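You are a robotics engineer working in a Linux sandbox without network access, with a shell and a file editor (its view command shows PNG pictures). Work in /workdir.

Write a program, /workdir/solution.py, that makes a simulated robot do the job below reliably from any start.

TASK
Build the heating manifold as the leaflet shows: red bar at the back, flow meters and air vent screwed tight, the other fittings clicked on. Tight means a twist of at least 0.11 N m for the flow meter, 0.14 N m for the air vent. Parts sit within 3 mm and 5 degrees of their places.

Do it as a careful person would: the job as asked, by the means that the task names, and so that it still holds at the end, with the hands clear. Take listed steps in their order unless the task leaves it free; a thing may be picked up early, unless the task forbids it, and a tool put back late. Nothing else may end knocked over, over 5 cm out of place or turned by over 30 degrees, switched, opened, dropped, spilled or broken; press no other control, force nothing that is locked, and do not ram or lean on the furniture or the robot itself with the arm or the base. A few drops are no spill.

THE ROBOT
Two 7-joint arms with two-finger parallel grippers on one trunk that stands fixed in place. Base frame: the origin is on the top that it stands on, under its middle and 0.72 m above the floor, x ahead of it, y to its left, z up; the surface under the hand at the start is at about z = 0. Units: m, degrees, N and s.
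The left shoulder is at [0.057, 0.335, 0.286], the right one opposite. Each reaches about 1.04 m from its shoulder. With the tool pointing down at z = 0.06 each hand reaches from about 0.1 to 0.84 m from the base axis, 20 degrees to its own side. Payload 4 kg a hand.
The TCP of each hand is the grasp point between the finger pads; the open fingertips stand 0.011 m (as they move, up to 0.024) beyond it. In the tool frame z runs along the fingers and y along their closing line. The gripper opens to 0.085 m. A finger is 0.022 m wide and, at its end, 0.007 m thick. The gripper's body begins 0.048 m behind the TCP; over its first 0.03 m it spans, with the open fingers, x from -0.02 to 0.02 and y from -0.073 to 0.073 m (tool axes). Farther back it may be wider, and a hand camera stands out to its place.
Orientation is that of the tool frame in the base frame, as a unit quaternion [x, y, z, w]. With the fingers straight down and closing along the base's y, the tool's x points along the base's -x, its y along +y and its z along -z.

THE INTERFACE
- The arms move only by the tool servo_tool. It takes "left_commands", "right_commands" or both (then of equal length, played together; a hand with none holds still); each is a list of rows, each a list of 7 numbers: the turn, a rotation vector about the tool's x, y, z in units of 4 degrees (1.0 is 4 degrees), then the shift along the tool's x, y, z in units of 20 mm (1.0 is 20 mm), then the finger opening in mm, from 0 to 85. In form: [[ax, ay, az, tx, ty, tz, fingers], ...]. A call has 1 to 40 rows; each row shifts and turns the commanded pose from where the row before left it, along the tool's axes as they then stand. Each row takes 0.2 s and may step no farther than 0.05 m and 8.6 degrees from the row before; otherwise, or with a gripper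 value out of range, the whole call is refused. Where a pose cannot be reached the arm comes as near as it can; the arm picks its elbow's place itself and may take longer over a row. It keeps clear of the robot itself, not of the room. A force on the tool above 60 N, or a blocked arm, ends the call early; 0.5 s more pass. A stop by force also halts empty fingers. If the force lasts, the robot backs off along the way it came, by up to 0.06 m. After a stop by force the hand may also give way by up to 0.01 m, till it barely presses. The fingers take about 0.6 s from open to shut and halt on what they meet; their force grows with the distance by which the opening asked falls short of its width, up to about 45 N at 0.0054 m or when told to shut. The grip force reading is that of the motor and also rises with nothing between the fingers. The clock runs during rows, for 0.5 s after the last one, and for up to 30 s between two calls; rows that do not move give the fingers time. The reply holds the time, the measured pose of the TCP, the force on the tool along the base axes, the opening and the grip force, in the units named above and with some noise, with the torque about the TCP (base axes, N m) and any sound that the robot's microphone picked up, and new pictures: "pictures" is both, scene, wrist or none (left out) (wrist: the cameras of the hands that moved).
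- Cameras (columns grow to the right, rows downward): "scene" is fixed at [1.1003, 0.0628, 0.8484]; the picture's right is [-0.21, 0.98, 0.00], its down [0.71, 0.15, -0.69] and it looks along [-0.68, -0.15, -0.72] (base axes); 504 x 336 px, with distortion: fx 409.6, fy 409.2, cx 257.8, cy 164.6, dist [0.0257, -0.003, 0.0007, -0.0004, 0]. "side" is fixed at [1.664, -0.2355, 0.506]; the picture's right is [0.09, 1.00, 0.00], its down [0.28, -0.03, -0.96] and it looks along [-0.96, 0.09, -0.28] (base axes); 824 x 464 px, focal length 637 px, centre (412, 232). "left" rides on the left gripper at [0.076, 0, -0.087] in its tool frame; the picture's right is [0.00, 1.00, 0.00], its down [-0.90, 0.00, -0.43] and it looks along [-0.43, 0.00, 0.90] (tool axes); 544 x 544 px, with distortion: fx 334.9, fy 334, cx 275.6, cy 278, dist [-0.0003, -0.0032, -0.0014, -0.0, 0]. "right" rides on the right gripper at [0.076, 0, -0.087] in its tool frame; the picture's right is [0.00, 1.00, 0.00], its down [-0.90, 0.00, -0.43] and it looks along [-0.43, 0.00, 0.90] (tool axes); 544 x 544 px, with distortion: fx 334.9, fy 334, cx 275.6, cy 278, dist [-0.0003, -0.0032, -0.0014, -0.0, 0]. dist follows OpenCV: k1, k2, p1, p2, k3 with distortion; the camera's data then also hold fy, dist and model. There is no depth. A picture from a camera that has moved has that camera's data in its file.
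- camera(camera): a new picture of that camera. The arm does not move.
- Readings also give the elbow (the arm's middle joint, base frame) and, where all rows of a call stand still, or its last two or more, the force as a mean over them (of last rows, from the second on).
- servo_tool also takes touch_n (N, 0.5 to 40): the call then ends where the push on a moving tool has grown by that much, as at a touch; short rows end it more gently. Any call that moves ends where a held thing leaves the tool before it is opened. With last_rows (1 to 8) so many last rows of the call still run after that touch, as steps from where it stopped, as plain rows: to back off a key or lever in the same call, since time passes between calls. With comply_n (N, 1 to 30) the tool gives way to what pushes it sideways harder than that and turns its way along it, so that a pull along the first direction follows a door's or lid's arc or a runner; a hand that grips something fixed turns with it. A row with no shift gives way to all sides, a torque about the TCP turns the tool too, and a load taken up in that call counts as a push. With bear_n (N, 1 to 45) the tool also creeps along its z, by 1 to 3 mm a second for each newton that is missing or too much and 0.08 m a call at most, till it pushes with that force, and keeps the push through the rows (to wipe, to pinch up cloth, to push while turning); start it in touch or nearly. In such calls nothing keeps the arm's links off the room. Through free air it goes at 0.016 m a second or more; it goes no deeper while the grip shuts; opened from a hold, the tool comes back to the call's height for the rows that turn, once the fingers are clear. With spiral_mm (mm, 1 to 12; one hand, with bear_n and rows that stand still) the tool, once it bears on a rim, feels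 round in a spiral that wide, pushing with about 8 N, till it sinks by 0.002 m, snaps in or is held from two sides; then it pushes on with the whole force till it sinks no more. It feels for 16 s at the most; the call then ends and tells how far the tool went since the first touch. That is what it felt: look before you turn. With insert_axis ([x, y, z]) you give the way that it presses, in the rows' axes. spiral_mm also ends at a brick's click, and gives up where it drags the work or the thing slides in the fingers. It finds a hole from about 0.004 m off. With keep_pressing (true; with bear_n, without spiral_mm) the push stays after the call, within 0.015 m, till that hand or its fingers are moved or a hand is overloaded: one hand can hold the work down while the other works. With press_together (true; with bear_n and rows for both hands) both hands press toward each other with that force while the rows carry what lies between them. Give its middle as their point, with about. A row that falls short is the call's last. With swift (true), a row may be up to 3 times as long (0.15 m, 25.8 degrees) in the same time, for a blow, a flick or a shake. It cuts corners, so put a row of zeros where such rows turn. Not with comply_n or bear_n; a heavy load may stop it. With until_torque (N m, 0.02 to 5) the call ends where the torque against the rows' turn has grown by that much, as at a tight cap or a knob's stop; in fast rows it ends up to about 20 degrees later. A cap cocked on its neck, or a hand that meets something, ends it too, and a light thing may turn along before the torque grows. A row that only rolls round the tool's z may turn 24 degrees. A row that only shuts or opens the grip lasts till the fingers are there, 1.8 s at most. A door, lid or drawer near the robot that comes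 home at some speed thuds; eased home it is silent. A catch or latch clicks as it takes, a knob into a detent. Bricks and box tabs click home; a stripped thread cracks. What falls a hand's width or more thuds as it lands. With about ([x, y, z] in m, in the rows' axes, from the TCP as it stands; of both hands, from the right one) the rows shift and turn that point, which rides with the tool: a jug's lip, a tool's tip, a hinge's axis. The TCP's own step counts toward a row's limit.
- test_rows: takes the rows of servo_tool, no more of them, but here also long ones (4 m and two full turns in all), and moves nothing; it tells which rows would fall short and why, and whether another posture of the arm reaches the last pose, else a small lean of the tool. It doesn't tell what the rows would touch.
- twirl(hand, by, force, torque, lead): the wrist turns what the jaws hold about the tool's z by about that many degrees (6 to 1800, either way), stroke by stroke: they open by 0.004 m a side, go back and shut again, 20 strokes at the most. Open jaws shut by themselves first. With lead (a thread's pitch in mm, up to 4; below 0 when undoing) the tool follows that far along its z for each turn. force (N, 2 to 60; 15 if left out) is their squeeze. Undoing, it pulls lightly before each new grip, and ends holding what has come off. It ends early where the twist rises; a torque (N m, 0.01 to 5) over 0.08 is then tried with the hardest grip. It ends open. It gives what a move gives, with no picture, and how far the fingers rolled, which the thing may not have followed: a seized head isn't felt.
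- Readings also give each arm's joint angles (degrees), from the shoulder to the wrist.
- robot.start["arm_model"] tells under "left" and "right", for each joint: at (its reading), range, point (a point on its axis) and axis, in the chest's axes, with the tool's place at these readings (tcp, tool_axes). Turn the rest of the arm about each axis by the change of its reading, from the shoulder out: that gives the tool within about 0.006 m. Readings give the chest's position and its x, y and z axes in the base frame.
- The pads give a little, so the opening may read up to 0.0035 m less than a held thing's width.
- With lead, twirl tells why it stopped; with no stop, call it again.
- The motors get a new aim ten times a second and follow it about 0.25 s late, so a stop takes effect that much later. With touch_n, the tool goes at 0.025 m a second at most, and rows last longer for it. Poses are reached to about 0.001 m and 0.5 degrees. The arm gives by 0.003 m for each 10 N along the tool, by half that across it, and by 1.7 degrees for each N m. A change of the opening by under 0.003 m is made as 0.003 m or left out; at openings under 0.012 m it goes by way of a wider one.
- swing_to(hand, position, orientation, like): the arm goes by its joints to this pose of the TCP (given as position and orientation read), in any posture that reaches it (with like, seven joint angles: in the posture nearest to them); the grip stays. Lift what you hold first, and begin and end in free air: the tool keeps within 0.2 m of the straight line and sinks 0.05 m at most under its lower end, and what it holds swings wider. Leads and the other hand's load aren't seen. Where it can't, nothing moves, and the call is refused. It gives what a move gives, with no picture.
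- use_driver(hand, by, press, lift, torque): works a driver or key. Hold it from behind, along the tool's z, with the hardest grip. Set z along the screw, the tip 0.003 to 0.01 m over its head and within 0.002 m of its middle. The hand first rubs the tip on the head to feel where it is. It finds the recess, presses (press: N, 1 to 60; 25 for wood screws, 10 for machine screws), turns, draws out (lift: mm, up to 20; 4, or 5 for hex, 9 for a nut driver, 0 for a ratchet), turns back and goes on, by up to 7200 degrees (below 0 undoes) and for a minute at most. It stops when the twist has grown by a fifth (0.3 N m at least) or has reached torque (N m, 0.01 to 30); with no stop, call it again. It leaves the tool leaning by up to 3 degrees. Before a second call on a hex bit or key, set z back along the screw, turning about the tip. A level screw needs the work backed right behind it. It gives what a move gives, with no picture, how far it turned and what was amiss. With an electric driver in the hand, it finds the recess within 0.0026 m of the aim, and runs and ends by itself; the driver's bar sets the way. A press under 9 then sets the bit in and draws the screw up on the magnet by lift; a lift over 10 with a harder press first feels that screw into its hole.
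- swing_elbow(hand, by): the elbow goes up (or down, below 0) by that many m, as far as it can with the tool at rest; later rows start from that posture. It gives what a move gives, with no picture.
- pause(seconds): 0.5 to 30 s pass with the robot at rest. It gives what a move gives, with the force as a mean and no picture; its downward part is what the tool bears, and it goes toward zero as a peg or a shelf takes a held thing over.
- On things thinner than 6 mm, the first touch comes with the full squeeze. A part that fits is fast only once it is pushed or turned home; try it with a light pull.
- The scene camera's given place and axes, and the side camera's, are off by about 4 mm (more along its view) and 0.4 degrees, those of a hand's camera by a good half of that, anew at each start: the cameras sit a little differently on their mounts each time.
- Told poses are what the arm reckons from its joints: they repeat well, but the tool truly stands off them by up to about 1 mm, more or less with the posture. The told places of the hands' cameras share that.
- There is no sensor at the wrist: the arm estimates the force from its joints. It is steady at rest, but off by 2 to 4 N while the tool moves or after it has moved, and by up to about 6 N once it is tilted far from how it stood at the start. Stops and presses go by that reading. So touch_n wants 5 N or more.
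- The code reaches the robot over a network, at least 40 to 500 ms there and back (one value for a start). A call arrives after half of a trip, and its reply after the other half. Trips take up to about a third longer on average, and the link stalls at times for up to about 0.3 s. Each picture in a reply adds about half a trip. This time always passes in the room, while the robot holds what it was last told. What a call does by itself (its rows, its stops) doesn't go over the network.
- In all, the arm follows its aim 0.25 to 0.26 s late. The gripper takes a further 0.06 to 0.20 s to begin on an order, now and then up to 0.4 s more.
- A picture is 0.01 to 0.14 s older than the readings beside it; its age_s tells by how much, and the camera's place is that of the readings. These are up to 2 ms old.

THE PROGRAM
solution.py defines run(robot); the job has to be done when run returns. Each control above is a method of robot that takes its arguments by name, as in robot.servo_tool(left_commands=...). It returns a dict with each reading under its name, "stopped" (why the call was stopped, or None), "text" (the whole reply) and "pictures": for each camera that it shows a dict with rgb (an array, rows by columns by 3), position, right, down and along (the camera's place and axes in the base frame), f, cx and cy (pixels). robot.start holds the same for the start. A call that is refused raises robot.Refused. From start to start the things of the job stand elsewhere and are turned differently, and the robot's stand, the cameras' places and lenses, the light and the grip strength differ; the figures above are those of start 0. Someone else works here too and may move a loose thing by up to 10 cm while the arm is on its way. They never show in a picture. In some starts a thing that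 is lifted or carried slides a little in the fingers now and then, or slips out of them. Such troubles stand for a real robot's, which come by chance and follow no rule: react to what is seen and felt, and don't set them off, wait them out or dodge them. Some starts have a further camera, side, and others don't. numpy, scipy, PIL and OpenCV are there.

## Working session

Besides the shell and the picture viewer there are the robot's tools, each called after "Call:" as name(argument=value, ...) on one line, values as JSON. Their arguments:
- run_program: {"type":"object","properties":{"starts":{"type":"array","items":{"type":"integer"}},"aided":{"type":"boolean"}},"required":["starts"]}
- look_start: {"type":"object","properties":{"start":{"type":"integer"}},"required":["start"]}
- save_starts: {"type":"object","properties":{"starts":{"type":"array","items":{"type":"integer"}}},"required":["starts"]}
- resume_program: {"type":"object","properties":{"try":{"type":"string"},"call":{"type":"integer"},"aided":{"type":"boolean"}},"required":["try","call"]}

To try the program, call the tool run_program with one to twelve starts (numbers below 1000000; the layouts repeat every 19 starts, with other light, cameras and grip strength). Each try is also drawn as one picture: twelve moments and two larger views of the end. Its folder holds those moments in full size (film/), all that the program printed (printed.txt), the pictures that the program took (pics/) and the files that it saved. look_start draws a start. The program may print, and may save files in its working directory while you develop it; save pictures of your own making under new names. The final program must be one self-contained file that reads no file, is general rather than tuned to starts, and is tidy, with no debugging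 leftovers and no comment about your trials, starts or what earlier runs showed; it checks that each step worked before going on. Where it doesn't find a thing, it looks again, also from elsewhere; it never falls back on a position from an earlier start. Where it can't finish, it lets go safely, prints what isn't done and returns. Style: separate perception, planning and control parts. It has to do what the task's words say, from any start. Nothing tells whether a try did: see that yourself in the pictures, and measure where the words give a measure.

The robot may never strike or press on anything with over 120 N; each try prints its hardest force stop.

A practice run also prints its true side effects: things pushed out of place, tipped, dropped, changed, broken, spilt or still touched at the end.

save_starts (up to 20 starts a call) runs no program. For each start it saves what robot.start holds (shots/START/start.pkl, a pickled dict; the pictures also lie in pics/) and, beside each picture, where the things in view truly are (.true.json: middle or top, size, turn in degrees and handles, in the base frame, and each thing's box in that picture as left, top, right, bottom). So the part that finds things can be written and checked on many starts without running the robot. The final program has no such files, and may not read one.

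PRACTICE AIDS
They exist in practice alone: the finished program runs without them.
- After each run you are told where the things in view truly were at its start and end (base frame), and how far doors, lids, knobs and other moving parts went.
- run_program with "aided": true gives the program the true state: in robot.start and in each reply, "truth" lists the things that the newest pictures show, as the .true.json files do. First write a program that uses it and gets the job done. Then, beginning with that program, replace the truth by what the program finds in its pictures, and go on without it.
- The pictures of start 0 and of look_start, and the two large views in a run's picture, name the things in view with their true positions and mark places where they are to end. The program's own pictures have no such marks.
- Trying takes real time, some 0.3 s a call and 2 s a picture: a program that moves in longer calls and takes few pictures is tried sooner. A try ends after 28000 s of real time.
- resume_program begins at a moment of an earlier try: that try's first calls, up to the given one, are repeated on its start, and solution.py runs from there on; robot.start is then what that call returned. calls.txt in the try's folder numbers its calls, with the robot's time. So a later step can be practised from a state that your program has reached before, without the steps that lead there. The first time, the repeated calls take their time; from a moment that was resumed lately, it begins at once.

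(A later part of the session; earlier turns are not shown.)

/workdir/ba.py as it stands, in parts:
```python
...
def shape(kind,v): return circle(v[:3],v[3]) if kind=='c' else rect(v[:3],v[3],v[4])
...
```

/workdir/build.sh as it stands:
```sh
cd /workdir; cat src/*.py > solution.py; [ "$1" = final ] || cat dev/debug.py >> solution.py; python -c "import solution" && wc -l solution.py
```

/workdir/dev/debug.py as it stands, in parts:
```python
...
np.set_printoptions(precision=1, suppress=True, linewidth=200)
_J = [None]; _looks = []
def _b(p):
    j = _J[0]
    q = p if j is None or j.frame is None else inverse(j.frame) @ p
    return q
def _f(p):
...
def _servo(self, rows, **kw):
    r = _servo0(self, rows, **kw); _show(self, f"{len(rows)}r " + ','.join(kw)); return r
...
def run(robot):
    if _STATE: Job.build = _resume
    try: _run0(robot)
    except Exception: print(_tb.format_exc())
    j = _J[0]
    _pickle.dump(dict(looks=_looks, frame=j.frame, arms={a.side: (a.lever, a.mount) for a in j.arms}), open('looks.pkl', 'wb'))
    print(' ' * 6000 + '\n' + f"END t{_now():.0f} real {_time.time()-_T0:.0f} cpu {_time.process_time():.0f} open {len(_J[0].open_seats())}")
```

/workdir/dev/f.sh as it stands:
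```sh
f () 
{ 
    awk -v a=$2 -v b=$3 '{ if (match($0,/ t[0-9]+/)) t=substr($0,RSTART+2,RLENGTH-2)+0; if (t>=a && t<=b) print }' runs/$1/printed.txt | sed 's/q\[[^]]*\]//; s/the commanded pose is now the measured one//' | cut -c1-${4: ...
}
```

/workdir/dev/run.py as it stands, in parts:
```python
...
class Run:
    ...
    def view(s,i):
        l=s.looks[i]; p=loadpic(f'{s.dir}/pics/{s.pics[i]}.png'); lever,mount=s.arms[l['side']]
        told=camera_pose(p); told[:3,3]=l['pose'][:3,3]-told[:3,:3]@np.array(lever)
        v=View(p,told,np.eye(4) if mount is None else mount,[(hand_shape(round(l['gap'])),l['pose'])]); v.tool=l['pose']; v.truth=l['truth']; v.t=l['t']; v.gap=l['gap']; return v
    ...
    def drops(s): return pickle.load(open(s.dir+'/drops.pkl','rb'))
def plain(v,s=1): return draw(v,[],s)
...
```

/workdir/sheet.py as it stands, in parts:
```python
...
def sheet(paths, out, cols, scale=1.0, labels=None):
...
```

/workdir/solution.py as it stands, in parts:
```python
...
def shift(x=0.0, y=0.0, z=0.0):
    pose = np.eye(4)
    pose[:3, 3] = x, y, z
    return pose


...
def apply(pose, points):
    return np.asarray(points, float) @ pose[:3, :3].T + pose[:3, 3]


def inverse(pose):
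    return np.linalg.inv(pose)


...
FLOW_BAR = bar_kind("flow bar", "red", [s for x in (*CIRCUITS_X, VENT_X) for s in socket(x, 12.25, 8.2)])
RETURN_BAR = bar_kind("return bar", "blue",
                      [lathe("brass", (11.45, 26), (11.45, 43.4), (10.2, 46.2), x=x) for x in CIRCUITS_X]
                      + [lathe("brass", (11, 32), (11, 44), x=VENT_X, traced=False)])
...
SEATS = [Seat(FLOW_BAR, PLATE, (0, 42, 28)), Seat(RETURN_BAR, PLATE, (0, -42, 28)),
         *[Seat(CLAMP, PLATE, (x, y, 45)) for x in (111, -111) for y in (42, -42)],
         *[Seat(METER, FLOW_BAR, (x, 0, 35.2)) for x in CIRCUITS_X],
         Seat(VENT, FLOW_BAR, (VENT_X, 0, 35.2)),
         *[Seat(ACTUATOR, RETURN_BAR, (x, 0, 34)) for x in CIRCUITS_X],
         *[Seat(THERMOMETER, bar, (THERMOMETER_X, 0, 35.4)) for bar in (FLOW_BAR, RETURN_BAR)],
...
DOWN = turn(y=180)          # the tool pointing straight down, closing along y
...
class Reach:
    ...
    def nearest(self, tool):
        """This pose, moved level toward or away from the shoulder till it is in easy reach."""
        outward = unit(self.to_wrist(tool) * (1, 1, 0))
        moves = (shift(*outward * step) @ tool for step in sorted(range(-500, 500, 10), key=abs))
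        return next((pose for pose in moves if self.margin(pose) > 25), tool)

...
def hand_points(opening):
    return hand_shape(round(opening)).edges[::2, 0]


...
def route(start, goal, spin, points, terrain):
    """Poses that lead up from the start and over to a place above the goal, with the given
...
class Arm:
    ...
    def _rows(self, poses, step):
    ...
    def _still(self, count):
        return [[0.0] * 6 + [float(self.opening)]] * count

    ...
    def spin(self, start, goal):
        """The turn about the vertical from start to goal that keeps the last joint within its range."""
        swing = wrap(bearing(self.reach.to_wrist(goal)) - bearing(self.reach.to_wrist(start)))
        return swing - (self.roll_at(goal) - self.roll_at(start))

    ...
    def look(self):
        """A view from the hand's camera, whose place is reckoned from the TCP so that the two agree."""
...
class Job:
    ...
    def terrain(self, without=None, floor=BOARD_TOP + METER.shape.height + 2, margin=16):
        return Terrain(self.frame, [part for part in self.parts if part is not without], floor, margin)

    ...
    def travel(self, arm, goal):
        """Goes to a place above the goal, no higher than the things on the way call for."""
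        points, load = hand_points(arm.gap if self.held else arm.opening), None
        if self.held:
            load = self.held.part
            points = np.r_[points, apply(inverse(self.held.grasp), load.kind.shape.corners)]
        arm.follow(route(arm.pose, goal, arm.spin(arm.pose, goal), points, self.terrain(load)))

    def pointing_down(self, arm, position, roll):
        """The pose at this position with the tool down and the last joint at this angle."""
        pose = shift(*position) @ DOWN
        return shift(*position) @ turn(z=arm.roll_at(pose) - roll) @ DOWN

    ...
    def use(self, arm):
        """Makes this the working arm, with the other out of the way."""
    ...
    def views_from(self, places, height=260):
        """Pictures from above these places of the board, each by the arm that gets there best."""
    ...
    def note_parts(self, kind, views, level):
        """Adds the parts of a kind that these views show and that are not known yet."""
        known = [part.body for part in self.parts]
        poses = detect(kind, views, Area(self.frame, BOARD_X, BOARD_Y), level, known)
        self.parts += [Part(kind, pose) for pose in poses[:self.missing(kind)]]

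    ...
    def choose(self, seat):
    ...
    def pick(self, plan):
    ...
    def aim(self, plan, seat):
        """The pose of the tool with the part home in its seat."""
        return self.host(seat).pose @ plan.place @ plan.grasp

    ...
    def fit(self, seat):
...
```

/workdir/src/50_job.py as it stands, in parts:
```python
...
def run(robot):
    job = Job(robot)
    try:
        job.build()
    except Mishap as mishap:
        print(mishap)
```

```bash
cd /workdir && for f in $(grep -l 'left the tool' runs/*/printed.txt); do echo $f; grep -m1 -B2 'left the tool' $f | sed 's/q\[[^]]*\]//' | cut -c1-140 | grep -v GRIP;  grep -A40 -m1 'left the tool' $f | grep -m1 DET | cut -c1-100; done; echo; for f in $(grep -l 'SLID' runs/02[0-2]*/printed.txt); do echo $f $(grep SLID $f | awk '{print $3}' | tr '\n' ' '); done
```

```text
runs/019_start16/printed.txt
  LOC red valve handle (-279.4,-196.0,17.9|-0.7|0.0,0.0) d[ 0.5  0.1 -0.1] s0.65 err[-0.3  0.4 -0.4] tilt 0
    r t1641 1r  (-279.5,-195.9,46.3|178.9|-0.2,0.0) F[ 0.8 -0.6  0.5] g15.9  
    r t1644 22r  (-254.0,-95.6,124.0|178.9|0.0,0.2) F[-1.1 -0.8  0.1] g0.0  stopped in row 13 (right hand): the held thing left the tool; th
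  DET red valve handle 2.3s (-259.3,-129.0,18.0|-1.7|0.0,0.0)
runs/020_start12/printed.txt
    r t237 1r pictures (-29.0,-205.2,69.5|179.9|0.0,0.3) F[-0.3 -2.1  1.8] g32.0  
    r t239 16r  (-28.5,-204.8,143.7|179.9|-0.0,0.1) F[ 0.1  0.1 -0.5] g0.0  stopped in row 6 (right hand): the held thing left the tool; the
  DET return bar 0.5s (-2.7,-208.8,36.0|0.5|0.0,-0.0) (-2.7,-208.9,36.0|179.7|0.0,-0.0)
runs/020_start3/printed.txt
    r t233 1r pictures (-36.1,-208.6,69.3|179.9|0.3,-0.1) F[0.  4.  0.5] g32.0  
    r t235 16r  (-36.4,-209.4,144.9|179.9|0.3,-0.0) F[ 0.1  0.8 -1.3] g0.0  stopped in row 6 (right hand): the held thing left the tool; the
  DET return bar 0.5s (-11.8,-208.7,36.0|-0.4|-0.0,0.0) (-11.9,-208.7,36.0|179.6|0.0,0.0)
runs/021_start16/printed.txt
    r t187 1r pictures (-15.3,-131.5,69.7|179.5|-0.0,-0.2) F[-0.5 -0.8  0.4] g31.9  
    r t189 17r  (-15.4,-131.0,141.5|179.5|-0.1,-0.2) F[-0.7  0.3  0.5] g0.0  stopped in row 5 (right hand): the held thing left the tool; th
  DET flow bar 0.7s (11.1,-131.3,36.0|-0.9|0.0,0.0)
runs/022_start35/printed.txt
    r t1571 1r pictures (-372.0,-190.5,45.9|-179.4|-0.1,-0.1) F[ 0.5 -0.7  3.8] g16.0  
    r t1574 20r  (-325.6,-138.9,125.1|-179.4|0.0,-0.2) F[0.9 0.5 2.6] g0.0  stopped in row 11 (right hand): the held thing left the tool; th
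  DET blue valve handle 0.4s (-346.6,-162.9,18.0|0.8|0.0,0.0)

runs/020_start1/printed.txt clamp clamp clamp clamp clamp clamp thermometer
runs/020_start10/printed.txt clamp clamp
runs/020_start12/printed.txt clamp clamp
runs/020_start13/printed.txt clamp clamp clamp clamp
runs/020_start14/printed.txt clamp clamp
runs/020_start3/printed.txt clamp clamp clamp thermometer
runs/020_start30/printed.txt clamp clamp clamp
runs/020_start5/printed.txt clamp clamp clamp clamp clamp clamp meter thermometer
runs/020_start6/printed.txt clamp
runs/020_start7/printed.txt clamp clamp
runs/020_start8/printed.txt clamp clamp
runs/020_start9/printed.txt bar clamp clamp meter actuator
runs/022_start18/printed.txt clamp
runs/022_start45/printed.txt thermometer thermometer
```

```bash
cd /workdir && cat > dev/x_dropbar.py <<'E'

import random as _random
def _drops(self):
    rng = _random.Random(int(1e4 * abs(self.frame[0, 3])))
    log = []
    for seat in SEATS[:2]:
        if seat is SEATS[0] and rng.random() < 0.4:
            self.fit(seat); continue
        try:
            plan = self.choose(seat); arm = plan.arm
            self.use(arm); self.pick(plan)
            goal = self.aim(plan, seat)
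            points = np.r_[hand_points(arm.gap), apply(inverse(plan.grasp), seat.kind.shape.corners)]
            way = route(arm.pose, goal, arm.spin(arm.pose, goal), points, self.terrain(plan.part))
            top = next(i for i, p in enumerate(way) if np.linalg.norm((p - way[0])[:2, 3]) > 1)
            k = top + rng.choice([0, 1, 2, 3, 4])
            rows = arm._rows(way[:k + 3], 35.0)
            arm.opening = 85.0
            for r in rows[-3:]: r[6] = arm.opening
            arm._servo(rows + arm._still(8))
            self.held = None; self.parts.remove(plan.part)
            spot = arm.reach.nearest(shift(*arm.pose[:2, 3], 240) @ DOWN)[:3, 3]
            first = len(_looks)
            for roll in sorted((-120, 0, 120), reverse=arm.roll > 0):
                self.travel(arm, self.pointing_down(arm, spot, roll)); arm.look()
            log.append(dict(kind=seat.kind.name, first=first, spot=spot, share=k - top, origin=plan.part.pose, parts=[(p.kind.name, p.pose) for p in self.parts]))
        except Exception as e:
            print(_tb.format_exc()); break
    _pickle.dump(log, open('drops.pkl', 'wb'))
Job.assemble = _drops
Job.survey = lambda self: [self.note_parts(k, v, 36) for v in [self.views_from([(-130, -75), (80, -75)])] for k in (FLOW_BAR, RETURN_BAR)]
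E
sed -i "s/print(' ' \* 6000/print(' ' * 1/" dev/debug.py
python - <<'E'
s=open('/workdir/dev/debug.py').read()
# keep the long log out of the tool's reply: write it to a file and print only the end line
s=s.replace("_J = [None]; _looks = []\n","_J = [None]; _looks = []\n_print0 = print\ndef print(*a):\n    with open('log.txt', 'a') as f: _print0(*a, file=f)\n")
s=s.replace("""print(' ' * 1 + '\\n' + f"END""","""_print0(f"END""")
open('/workdir/dev/debug.py','w').write(s)
E
sed -i 's/printed.txt/log.txt/' dev/f.sh; sh build.sh; cat dev/x_dropbar.py >> solution.py; tail -3 dev/debug.py
```

```text
1343 solution.py
    j = _J[0]
    _pickle.dump(dict(looks=_looks, frame=j.frame, arms={a.side: (a.lever, a.mount) for a in j.arms}), open('looks.pkl', 'wb'))
    _print0(f"END t{_now():.0f} real {_time.time()-_T0:.0f} cpu {_time.process_time():.0f} open {len(_J[0].open_seats())}")
```

Call:
run_program(starts=[0,4,2,16,1,6,3,5], aided=true)

```text
start 0: the program ran to its end; ended at 188 s after 73 calls; force stops 0; side effects: none; picture: runs/024_start0/film.png
truly, at the start (base frame, m): flow bar middle [0.447, 0.009, 0.056], turned 135.0 degrees; return bar middle [0.498, 0.06, 0.056], turned 135.0 degrees; bar clamp middle [0.608, -0.17, 0.031], turned 135.0 degrees; bar clamp middle [0.642, -0.204, 0.031], turned 135.0 degrees; bar clamp middle [0.676, -0.238, 0.031], turned 135.0 degrees; bar clamp middle [0.71, -0.272, 0.031], turned 135.0 degrees; flow meter middle [0.152, 0.067, 0.052], turned 135.0 degrees; valve actuator middle [0.494, -0.277, 0.044], turned 135.0 degrees; flow meter middle [0.108, 0.111, 0.052], turned 135.0 degrees; valve actuator middle [0.547, -0.33, 0.044], turned 135.0 degrees; flow meter middle [0.064, 0.155,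 0.052], turned 135.0 degrees; valve actuator middle [0.547, -0.224, 0.044], turned 135.0 degrees; flow meter middle [0.2, 0.115, 0.052], turned 135.0 degrees; valve actuator middle [0.6, -0.277, 0.044], turned 135.0 degrees; dial thermometer middle [0.265, 0.187, 0.033], turned 135.0 degrees; red valve handle middle [0.675, -0.124, 0.028], turned 135.0 degrees
truly, at the end (base frame, m): flow bar middle [0.416, -0.022, 0.042], turned 135.0 degrees; return bar middle [0.474, 0.035, 0.053], turned 135.0 degrees; bar clamp middle [0.608, -0.17, 0.031], turned 135.0 degrees; bar clamp middle [0.642, -0.204, 0.031], turned 135.0 degrees; bar clamp middle [0.676, -0.238, 0.031], turned 135.0 degrees; bar clamp middle [0.71, -0.272, 0.031], turned 135.0 degrees; flow meter middle [0.152, 0.067, 0.052], turned 135.0 degrees; valve actuator middle [0.493, -0.277, 0.044], turned 135.0 degrees; flow meter middle [0.108, 0.111, 0.052], turned 135.0 degrees; valve actuator middle [0.547, -0.33, 0.044], turned 135.0 degrees; flow meter middle [0.064, 0.155, 0.052], turned 135.0 degrees; valve actuator middle [0.547, -0.224, 0.044], turned 135.0 degrees; flow meter middle [0.2, 0.115, 0.052], turned 135.0 degrees; valve actuator middle [0.6, -0.277, 0.044], turned 135.0 degrees; dial thermometer middle [0.265, 0.187, 0.033], turned 135.0 degrees; red valve handle middle [0.675, -0.124, 0.028], turned 135.0 degrees
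END t188 real 223 cpu 7 open 19

start 4: the program ran to its end; ended at 139 s after 52 calls; force stops 0; side effects: none; picture: runs/024_start4/film.png
truly, at the start (base frame, m): flow bar middle [0.573, 0.14, 0.056], turned 90.0 degrees; return bar middle [0.645, 0.14, 0.056], turned 90.0 degrees; bar clamp middle [0.56, -0.1, 0.031], turned 90.0 degrees; bar clamp middle [0.56, -0.148, 0.031], turned 90.0 degrees; bar clamp middle [0.56, -0.196, 0.031], turned 90.0 degrees; bar clamp middle [0.56, -0.244, 0.031], turned 90.0 degrees; flow meter middle [0.405, 0.39, 0.052], turned 90.0 degrees; valve actuator middle [0.403, -0.095, 0.044], turned 90.0 degrees; flow meter middle [0.405, 0.452, 0.052], turned 90.0 degrees; valve actuator middle [0.403, -0.17, 0.044], turned 90.0 degrees; flow meter middle [0.405, 0.514, 0.052], turned 90.0 degrees; valve actuator middle [0.478, -0.095, 0.044], turned 90.0 degrees; flow meter middle [0.473, 0.39, 0.052], turned 90.0 degrees; valve actuator middle [0.478, -0.17, 0.044], turned 90.0 degrees; dial thermometer middle [0.57, 0.395, 0.033], turned 90.0 degrees; red valve handle middle [0.64, -0.115, 0.028], turned 90.0 degrees
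truly, at the end (base frame, m): flow bar middle [0.488, 0.14, 0.07], turned 90.0 degrees; return bar middle [0.608, 0.14, 0.056], turned 90.0 degrees; bar clamp middle [0.56, -0.1, 0.031], turned 90.0 degrees; bar clamp middle [0.56, -0.148, 0.031], turned 90.0 degrees; bar clamp middle [0.56, -0.196, 0.031], turned 90.0 degrees; bar clamp middle [0.56, -0.244, 0.031], turned 90.0 degrees; flow meter middle [0.405, 0.39, 0.052], turned 90.0 degrees; valve actuator middle [0.403, -0.095, 0.044], turned 90.0 degrees; flow meter middle [0.405, 0.452, 0.052], turned 90.0 degrees; valve actuator middle [0.403, -0.17, 0.044], turned 90.0 degrees; flow meter middle [0.405, 0.514, 0.052], turned 90.0 degrees; valve actuator middle [0.478, -0.095, 0.044], turned 90.0 degrees; flow meter middle [0.473, 0.39, 0.052], turned 90.0 degrees; valve actuator middle [0.478, -0.17, 0.044], turned 90.0 degrees; dial thermometer middle [0.57, 0.395, 0.033], turned 90.0 degrees; red valve handle middle [0.64, -0.115, 0.028], turned 90.0 degrees
END t139 real 160 cpu 5 open 19

start 2: the program ran to its end; ended at 122 s after 44 calls; force stops 0; side effects: none; picture: runs/024_start2/film.png
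truly, at the start (base frame, m): flow bar middle [0.518, 0.009, 0.056], turned 135.0 degrees; return bar middle [0.569, 0.06, 0.056], turned 135.0 degrees; bar clamp middle [0.679, -0.17, 0.031], turned 135.0 degrees; bar clamp middle [0.713, -0.204, 0.031], turned 135.0 degrees; bar clamp middle [0.747, -0.238, 0.031], turned 135.0 degrees; bar clamp middle [0.781, -0.272, 0.031], turned 135.0 degrees; flow meter middle [0.223, 0.067, 0.052], turned 135.0 degrees; valve actuator middle [0.564, -0.277, 0.044], turned 135.0 degrees; flow meter middle [0.179, 0.111, 0.052], turned 135.0 degrees; valve actuator middle [0.617, -0.33, 0.044], turned 135.0 degrees; flow meter middle [0.135, 0.155, 0.052], turned 135.0 degrees; valve actuator middle [0.617, -0.224, 0.044], turned 135.0 degrees; flow meter middle [0.271, 0.115, 0.052], turned 135.0 degrees; valve actuator middle [0.67, -0.277, 0.044], turned 135.0 degrees; dial thermometer middle [0.336, 0.187, 0.033], turned 135.0 degrees; red valve handle middle [0.746, -0.124, 0.028], turned 135.0 degrees
truly, at the end (base frame, m): flow bar middle [0.518, 0.009, 0.056], turned 135.0 degrees; return bar middle [0.569, 0.06, 0.056], turned 135.0 degrees; bar clamp middle [0.679, -0.17, 0.031], turned 135.0 degrees; bar clamp middle [0.713, -0.204, 0.031], turned 135.0 degrees; bar clamp middle [0.747, -0.238, 0.031], turned 135.0 degrees; bar clamp middle [0.781, -0.272, 0.031], turned 135.0 degrees; flow meter middle [0.223, 0.067, 0.052], turned 135.0 degrees; valve actuator middle [0.564, -0.277, 0.044], turned 135.0 degrees; flow meter middle [0.179, 0.111, 0.052], turned 135.0 degrees; valve actuator middle [0.617, -0.33, 0.044], turned 135.0 degrees; flow meter middle [0.135, 0.155, 0.052], turned 135.0 degrees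; valve actuator middle [0.617, -0.224, 0.044], turned 135.0 degrees; flow meter middle [0.271, 0.115, 0.052], turned 135.0 degrees; valve actuator middle [0.67, -0.277, 0.044], turned 135.0 degrees; dial thermometer middle [0.336, 0.187, 0.033], turned 135.0 degrees; red valve handle middle [0.746, -0.124, 0.028], turned 135.0 degrees
END t122 real 128 cpu 5 open 19

start 16: the program ran to its end; ended at 167 s after 65 calls; force stops 0; side effects: none; picture: runs/024_start16/film.png
truly, at the start (base frame, m): flow bar middle [0.523, 0.09, 0.056], turned 90.0 degrees; return bar middle [0.595, 0.09, 0.056], turned 90.0 degrees; bar clamp middle [0.51, -0.15, 0.031], turned 90.0 degrees; bar clamp middle [0.51, -0.198, 0.031], turned 90.0 degrees; bar clamp middle [0.51, -0.246, 0.031], turned 90.0 degrees; bar clamp middle [0.51, -0.294, 0.031], turned 90.0 degrees; flow meter middle [0.355, 0.34, 0.052], turned 90.0 degrees; valve actuator middle [0.353, -0.145, 0.044], turned 90.0 degrees; flow meter middle [0.355, 0.402, 0.052], turned 90.0 degrees; valve actuator middle [0.353, -0.22, 0.044], turned 90.0 degrees; flow meter middle [0.355, 0.464, 0.052], turned 90.0 degrees; valve actuator middle [0.428, -0.145, 0.044], turned 90.0 degrees; flow meter middle [0.423, 0.34, 0.052], turned 90.0 degrees; valve actuator middle [0.428, -0.22, 0.044], turned 90.0 degrees; dial thermometer middle [0.52, 0.345, 0.033], turned 90.0 degrees; red valve handle middle [0.59, -0.165, 0.028], turned 90.0 degrees
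truly, at the end (base frame, m): flow bar middle [0.353, 0.091, 0.066], turned 90.0 degrees; return bar middle [0.536, 0.089, 0.06], turned 90.0 degrees; bar clamp middle [0.51, -0.15, 0.031], turned 90.0 degrees; bar clamp middle [0.51, -0.198, 0.031], turned 90.0 degrees; bar clamp middle [0.51, -0.246, 0.031], turned 90.0 degrees; bar clamp middle [0.51, -0.294, 0.031], turned 90.0 degrees; flow meter middle [0.355, 0.34, 0.052], turned 90.0 degrees; valve actuator middle [0.353, -0.145, 0.044], turned 90.0 degrees; flow meter middle [0.355, 0.402, 0.052], turned 90.0 degrees; valve actuator middle [0.353, -0.22, 0.044], turned 90.0 degrees; flow meter middle [0.355, 0.464, 0.052], turned 90.0 degrees; valve actuator middle [0.428, -0.145, 0.044], turned 90.0 degrees; flow meter middle [0.423, 0.34, 0.052], turned 90.0 degrees; valve actuator middle [0.428, -0.22, 0.044], turned 90.0 degrees; dial thermometer middle [0.52, 0.345, 0.033], turned 90.0 degrees; red valve handle middle [0.59, -0.165, 0.028], turned 90.0 degrees
END t166 real 203 cpu 6 open 18

start 1: the program ran to its end; ended at 182 s after 57 calls; force stops 0; side effects: none; picture: runs/024_start1/film.png
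truly, at the start (base frame, m): flow bar middle [0.483, -0.026, 0.056], turned 135.0 degrees; return bar middle [0.534, 0.025, 0.056], turned 135.0 degrees; bar clamp middle [0.643, -0.205, 0.031], turned 135.0 degrees; bar clamp middle [0.677, -0.239, 0.031], turned 135.0 degrees; bar clamp middle [0.711, -0.273, 0.031], turned 135.0 degrees; bar clamp middle [0.745, -0.307, 0.031], turned 135.0 degrees; flow meter middle [0.187, 0.032, 0.052], turned 135.0 degrees; valve actuator middle [0.529, -0.313, 0.044], turned 135.0 degrees; flow meter middle [0.144, 0.076, 0.052], turned 135.0 degrees; valve actuator middle [0.582, -0.366, 0.044], turned 135.0 degrees; flow meter middle [0.1, 0.119, 0.052], turned 135.0 degrees; valve actuator middle [0.582, -0.26, 0.044], turned 135.0 degrees; flow meter middle [0.235, 0.08, 0.052], turned 135.0 degrees; valve actuator middle [0.635, -0.313, 0.044], turned 135.0 degrees; dial thermometer middle [0.301, 0.152, 0.033], turned 135.0 degrees; red valve handle middle [0.711, -0.159, 0.028], turned 135.0 degrees
truly, at the end (base frame, m): flow bar middle [0.485, -0.01, 0.059], turned 134.0 degrees; return bar middle [0.534, 0.025, 0.056], turned 135.0 degrees; bar clamp middle [0.643, -0.205, 0.031], turned 135.0 degrees; bar clamp middle [0.677, -0.239, 0.031], turned 135.0 degrees; bar clamp middle [0.711, -0.273, 0.031], turned 135.0 degrees; bar clamp middle [0.745, -0.307, 0.031], turned 135.0 degrees; flow meter middle [0.187, 0.032, 0.052], turned 135.0 degrees; valve actuator middle [0.529, -0.313, 0.044], turned 135.0 degrees; flow meter middle [0.144, 0.076, 0.052], turned 135.0 degrees; valve actuator middle [0.582, -0.366, 0.044], turned 135.0 degrees; flow meter middle [0.1, 0.119, 0.052], turned 135.0 degrees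; valve actuator middle [0.582, -0.26, 0.044], turned 135.0 degrees; flow meter middle [0.235, 0.08, 0.052], turned 135.0 degrees; valve actuator middle [0.635, -0.313, 0.044], turned 135.0 degrees; dial thermometer middle [0.301, 0.152, 0.033], turned 135.0 degrees; red valve handle middle [0.711, -0.159, 0.028], turned 135.0 degrees
END t182 real 200 cpu 6 open 19

start 6: the program ran to its end; ended at 165 s after 63 calls; force stops 0; side effects: none; picture: runs/024_start6/film.png
truly, at the start (base frame, m): flow bar middle [0.573, 0.14, 0.056], turned 90.0 degrees; return bar middle [0.645, 0.14, 0.056], turned 90.0 degrees; bar clamp middle [0.56, -0.1, 0.031], turned 90.0 degrees; bar clamp middle [0.56, -0.148, 0.031], turned 90.0 degrees; bar clamp middle [0.56, -0.196, 0.031], turned 90.0 degrees; bar clamp middle [0.56, -0.244, 0.031], turned 90.0 degrees; flow meter middle [0.405, 0.39, 0.052], turned 90.0 degrees; valve actuator middle [0.403, -0.095, 0.044], turned 90.0 degrees; flow meter middle [0.405, 0.452, 0.052], turned 90.0 degrees; valve actuator middle [0.403, -0.17, 0.044], turned 90.0 degrees; flow meter middle [0.405, 0.514, 0.052], turned 90.0 degrees; valve actuator middle [0.478, -0.095, 0.044], turned 90.0 degrees; flow meter middle [0.473, 0.39, 0.052], turned 90.0 degrees; valve actuator middle [0.478, -0.17, 0.044], turned 90.0 degrees; dial thermometer middle [0.57, 0.395, 0.033], turned 90.0 degrees; red valve handle middle [0.64, -0.115, 0.028], turned 90.0 degrees
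truly, at the end (base frame, m): flow bar middle [0.403, 0.14, 0.066], turned 90.0 degrees; return bar middle [0.532, 0.139, 0.052], turned 89.0 degrees; bar clamp middle [0.56, -0.1, 0.031], turned 90.0 degrees; bar clamp middle [0.56, -0.148, 0.031], turned 90.0 degrees; bar clamp middle [0.56, -0.196, 0.031], turned 90.0 degrees; bar clamp middle [0.56, -0.244, 0.031], turned 90.0 degrees; flow meter middle [0.405, 0.39, 0.052], turned 90.0 degrees; valve actuator middle [0.403, -0.095, 0.044], turned 90.0 degrees; flow meter middle [0.405, 0.452, 0.052], turned 90.0 degrees; valve actuator middle [0.403, -0.17, 0.044], turned 90.0 degrees; flow meter middle [0.405, 0.514, 0.052], turned 90.0 degrees; valve actuator middle [0.478, -0.095, 0.044], turned 90.0 degrees; flow meter middle [0.473, 0.39, 0.052], turned 90.0 degrees; valve actuator middle [0.478, -0.17, 0.044], turned 90.0 degrees; dial thermometer middle [0.57, 0.395, 0.033], turned 90.0 degrees; red valve handle middle [0.64, -0.115, 0.028], turned 90.0 degrees
END t164 real 196 cpu 5 open 18

start 3: the program ran to its end; ended at 171 s after 58 calls; force stops 0; side effects: none; picture: runs/024_start3/film.png
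truly, at the start (base frame, m): flow bar middle [0.518, 0.01, 0.056], turned 135.0 degrees; return bar middle [0.569, 0.06, 0.056], turned 135.0 degrees; bar clamp middle [0.679, -0.17, 0.031], turned 135.0 degrees; bar clamp middle [0.713, -0.204, 0.031], turned 135.0 degrees; bar clamp middle [0.747, -0.238, 0.031], turned 135.0 degrees; bar clamp middle [0.781, -0.272, 0.031], turned 135.0 degrees; flow meter middle [0.223, 0.067, 0.052], turned 135.0 degrees; valve actuator middle [0.564, -0.277, 0.044], turned 135.0 degrees; flow meter middle [0.179, 0.111, 0.052], turned 135.0 degrees; valve actuator middle [0.617, -0.33, 0.044], turned 135.0 degrees; flow meter middle [0.135, 0.155, 0.052], turned 135.0 degrees; valve actuator middle [0.617, -0.224, 0.044], turned 135.0 degrees; flow meter middle [0.271, 0.115, 0.052], turned 135.0 degrees; valve actuator middle [0.67, -0.277, 0.044], turned 135.0 degrees; dial thermometer middle [0.336, 0.187, 0.033], turned 135.0 degrees; red valve handle middle [0.746, -0.124, 0.028], turned 135.0 degrees
truly, at the end (base frame, m): flow bar middle [0.502, -0.028, 0.055], turned 134.0 degrees; return bar middle [0.569, 0.06, 0.056], turned 135.0 degrees; bar clamp middle [0.679, -0.17, 0.031], turned 135.0 degrees; bar clamp middle [0.713, -0.204, 0.031], turned 135.0 degrees; bar clamp middle [0.747, -0.238, 0.031], turned 135.0 degrees; bar clamp middle [0.781, -0.272, 0.031], turned 135.0 degrees; flow meter middle [0.223, 0.067, 0.052], turned 135.0 degrees; valve actuator middle [0.564, -0.277, 0.044], turned 135.0 degrees; flow meter middle [0.179, 0.111, 0.052], turned 135.0 degrees; valve actuator middle [0.617, -0.33, 0.044], turned 135.0 degrees; flow meter middle [0.135, 0.155, 0.052], turned 135.0 degrees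; valve actuator middle [0.617, -0.224, 0.044], turned 135.0 degrees; flow meter middle [0.271, 0.115, 0.052], turned 135.0 degrees; valve actuator middle [0.67, -0.277, 0.044], turned 135.0 degrees; dial thermometer middle [0.336, 0.187, 0.033], turned 135.0 degrees; red valve handle middle [0.746, -0.124, 0.028], turned 135.0 degrees
END t171 real 180 cpu 6 open 19

start 5: the program ran to its end; ended at 194 s after 72 calls; force stops 0; side effects: loop manifold return on the floor; picture: runs/024_start5/film.png
truly, at the start (base frame, m): flow bar middle [0.518, 0.009, 0.056], turned 135.0 degrees; return bar middle [0.569, 0.06, 0.056], turned 135.0 degrees; bar clamp middle [0.679, -0.17, 0.031], turned 135.0 degrees; bar clamp middle [0.713, -0.204, 0.031], turned 135.0 degrees; bar clamp middle [0.747, -0.238, 0.031], turned 135.0 degrees; bar clamp middle [0.781, -0.272, 0.031], turned 135.0 degrees; flow meter middle [0.223, 0.067, 0.052], turned 135.0 degrees; valve actuator middle [0.564, -0.277, 0.044], turned 135.0 degrees; flow meter middle [0.179, 0.111, 0.052], turned 135.0 degrees; valve actuator middle [0.617, -0.33, 0.044], turned 135.0 degrees; flow meter middle [0.135, 0.155, 0.052], turned 135.0 degrees; valve actuator middle [0.617, -0.224, 0.044], turned 135.0 degrees; flow meter middle [0.271, 0.115, 0.052], turned 135.0 degrees; valve actuator middle [0.67, -0.277, 0.044], turned 135.0 degrees; dial thermometer middle [0.336, 0.187, 0.033], turned 135.0 degrees; red valve handle middle [0.746, -0.124, 0.028], turned 135.0 degrees
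truly, at the end (base frame, m): flow bar middle [0.491, -0.017, 0.053], turned 135.0 degrees; return bar middle [0.761, 0.351, -0.701], turned 87.0 degrees; bar clamp middle [0.679, -0.17, 0.031], turned 135.0 degrees; bar clamp middle [0.713, -0.204, 0.031], turned 135.0 degrees; bar clamp middle [0.747, -0.238, 0.031], turned 135.0 degrees; bar clamp middle [0.781, -0.272, 0.031], turned 135.0 degrees; flow meter middle [0.223, 0.067, 0.052], turned 135.0 degrees; valve actuator middle [0.564, -0.277, 0.044], turned 135.0 degrees; flow meter middle [0.179, 0.111, 0.052], turned 135.0 degrees; valve actuator middle [0.617, -0.33, 0.044], turned 135.0 degrees; flow meter middle [0.135, 0.155, 0.052], turned 135.0 degrees; valve actuator middle [0.617, -0.224, 0.044], turned 135.0 degrees; flow meter middle [0.271, 0.115, 0.052], turned 135.0 degrees; valve actuator middle [0.67, -0.277, 0.044], turned 135.0 degrees; dial thermometer middle [0.336, 0.187, 0.033], turned 135.0 degrees; red valve handle middle [0.746, -0.124, 0.028], turned 135.0 degrees
END t194 real 213 cpu 6 open 19
```

```bash
cd /workdir && ls runs/024_start0 && cat > dev/t3.py <<'E'
exec(open('/workdir/dev/run.py').read())
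ims=[];lab=[]
for n in (0,4,2,16,1,6,3,5):
    r=Run(f'024_start{n}')
    for k,d in enumerate(r.drops()):
        v=r.view(d['first']+1); ims.append(cv2.resize(plain(v)[0:440,52:492],(330,330),interpolation=cv2.INTER_AREA))
        t=[t for t in v.truth if t['name']==d['kind']]
        lab.append(f"{n}.{k} {d['kind'][:4]} +{d['share']} tilt {t[0]['tilt'] if t else '?'}")
sheet(ims,'v/a.png',4,1,lab); print(len(ims))
E
python dev/t3.py; grep 'MISHAP' runs/024_*/log.txt | cut -c1-220
```

```text
calls.txt
drops.pkl
film
film.png
log.txt
looks.pkl
pics
printed.txt
solution.py
10
```

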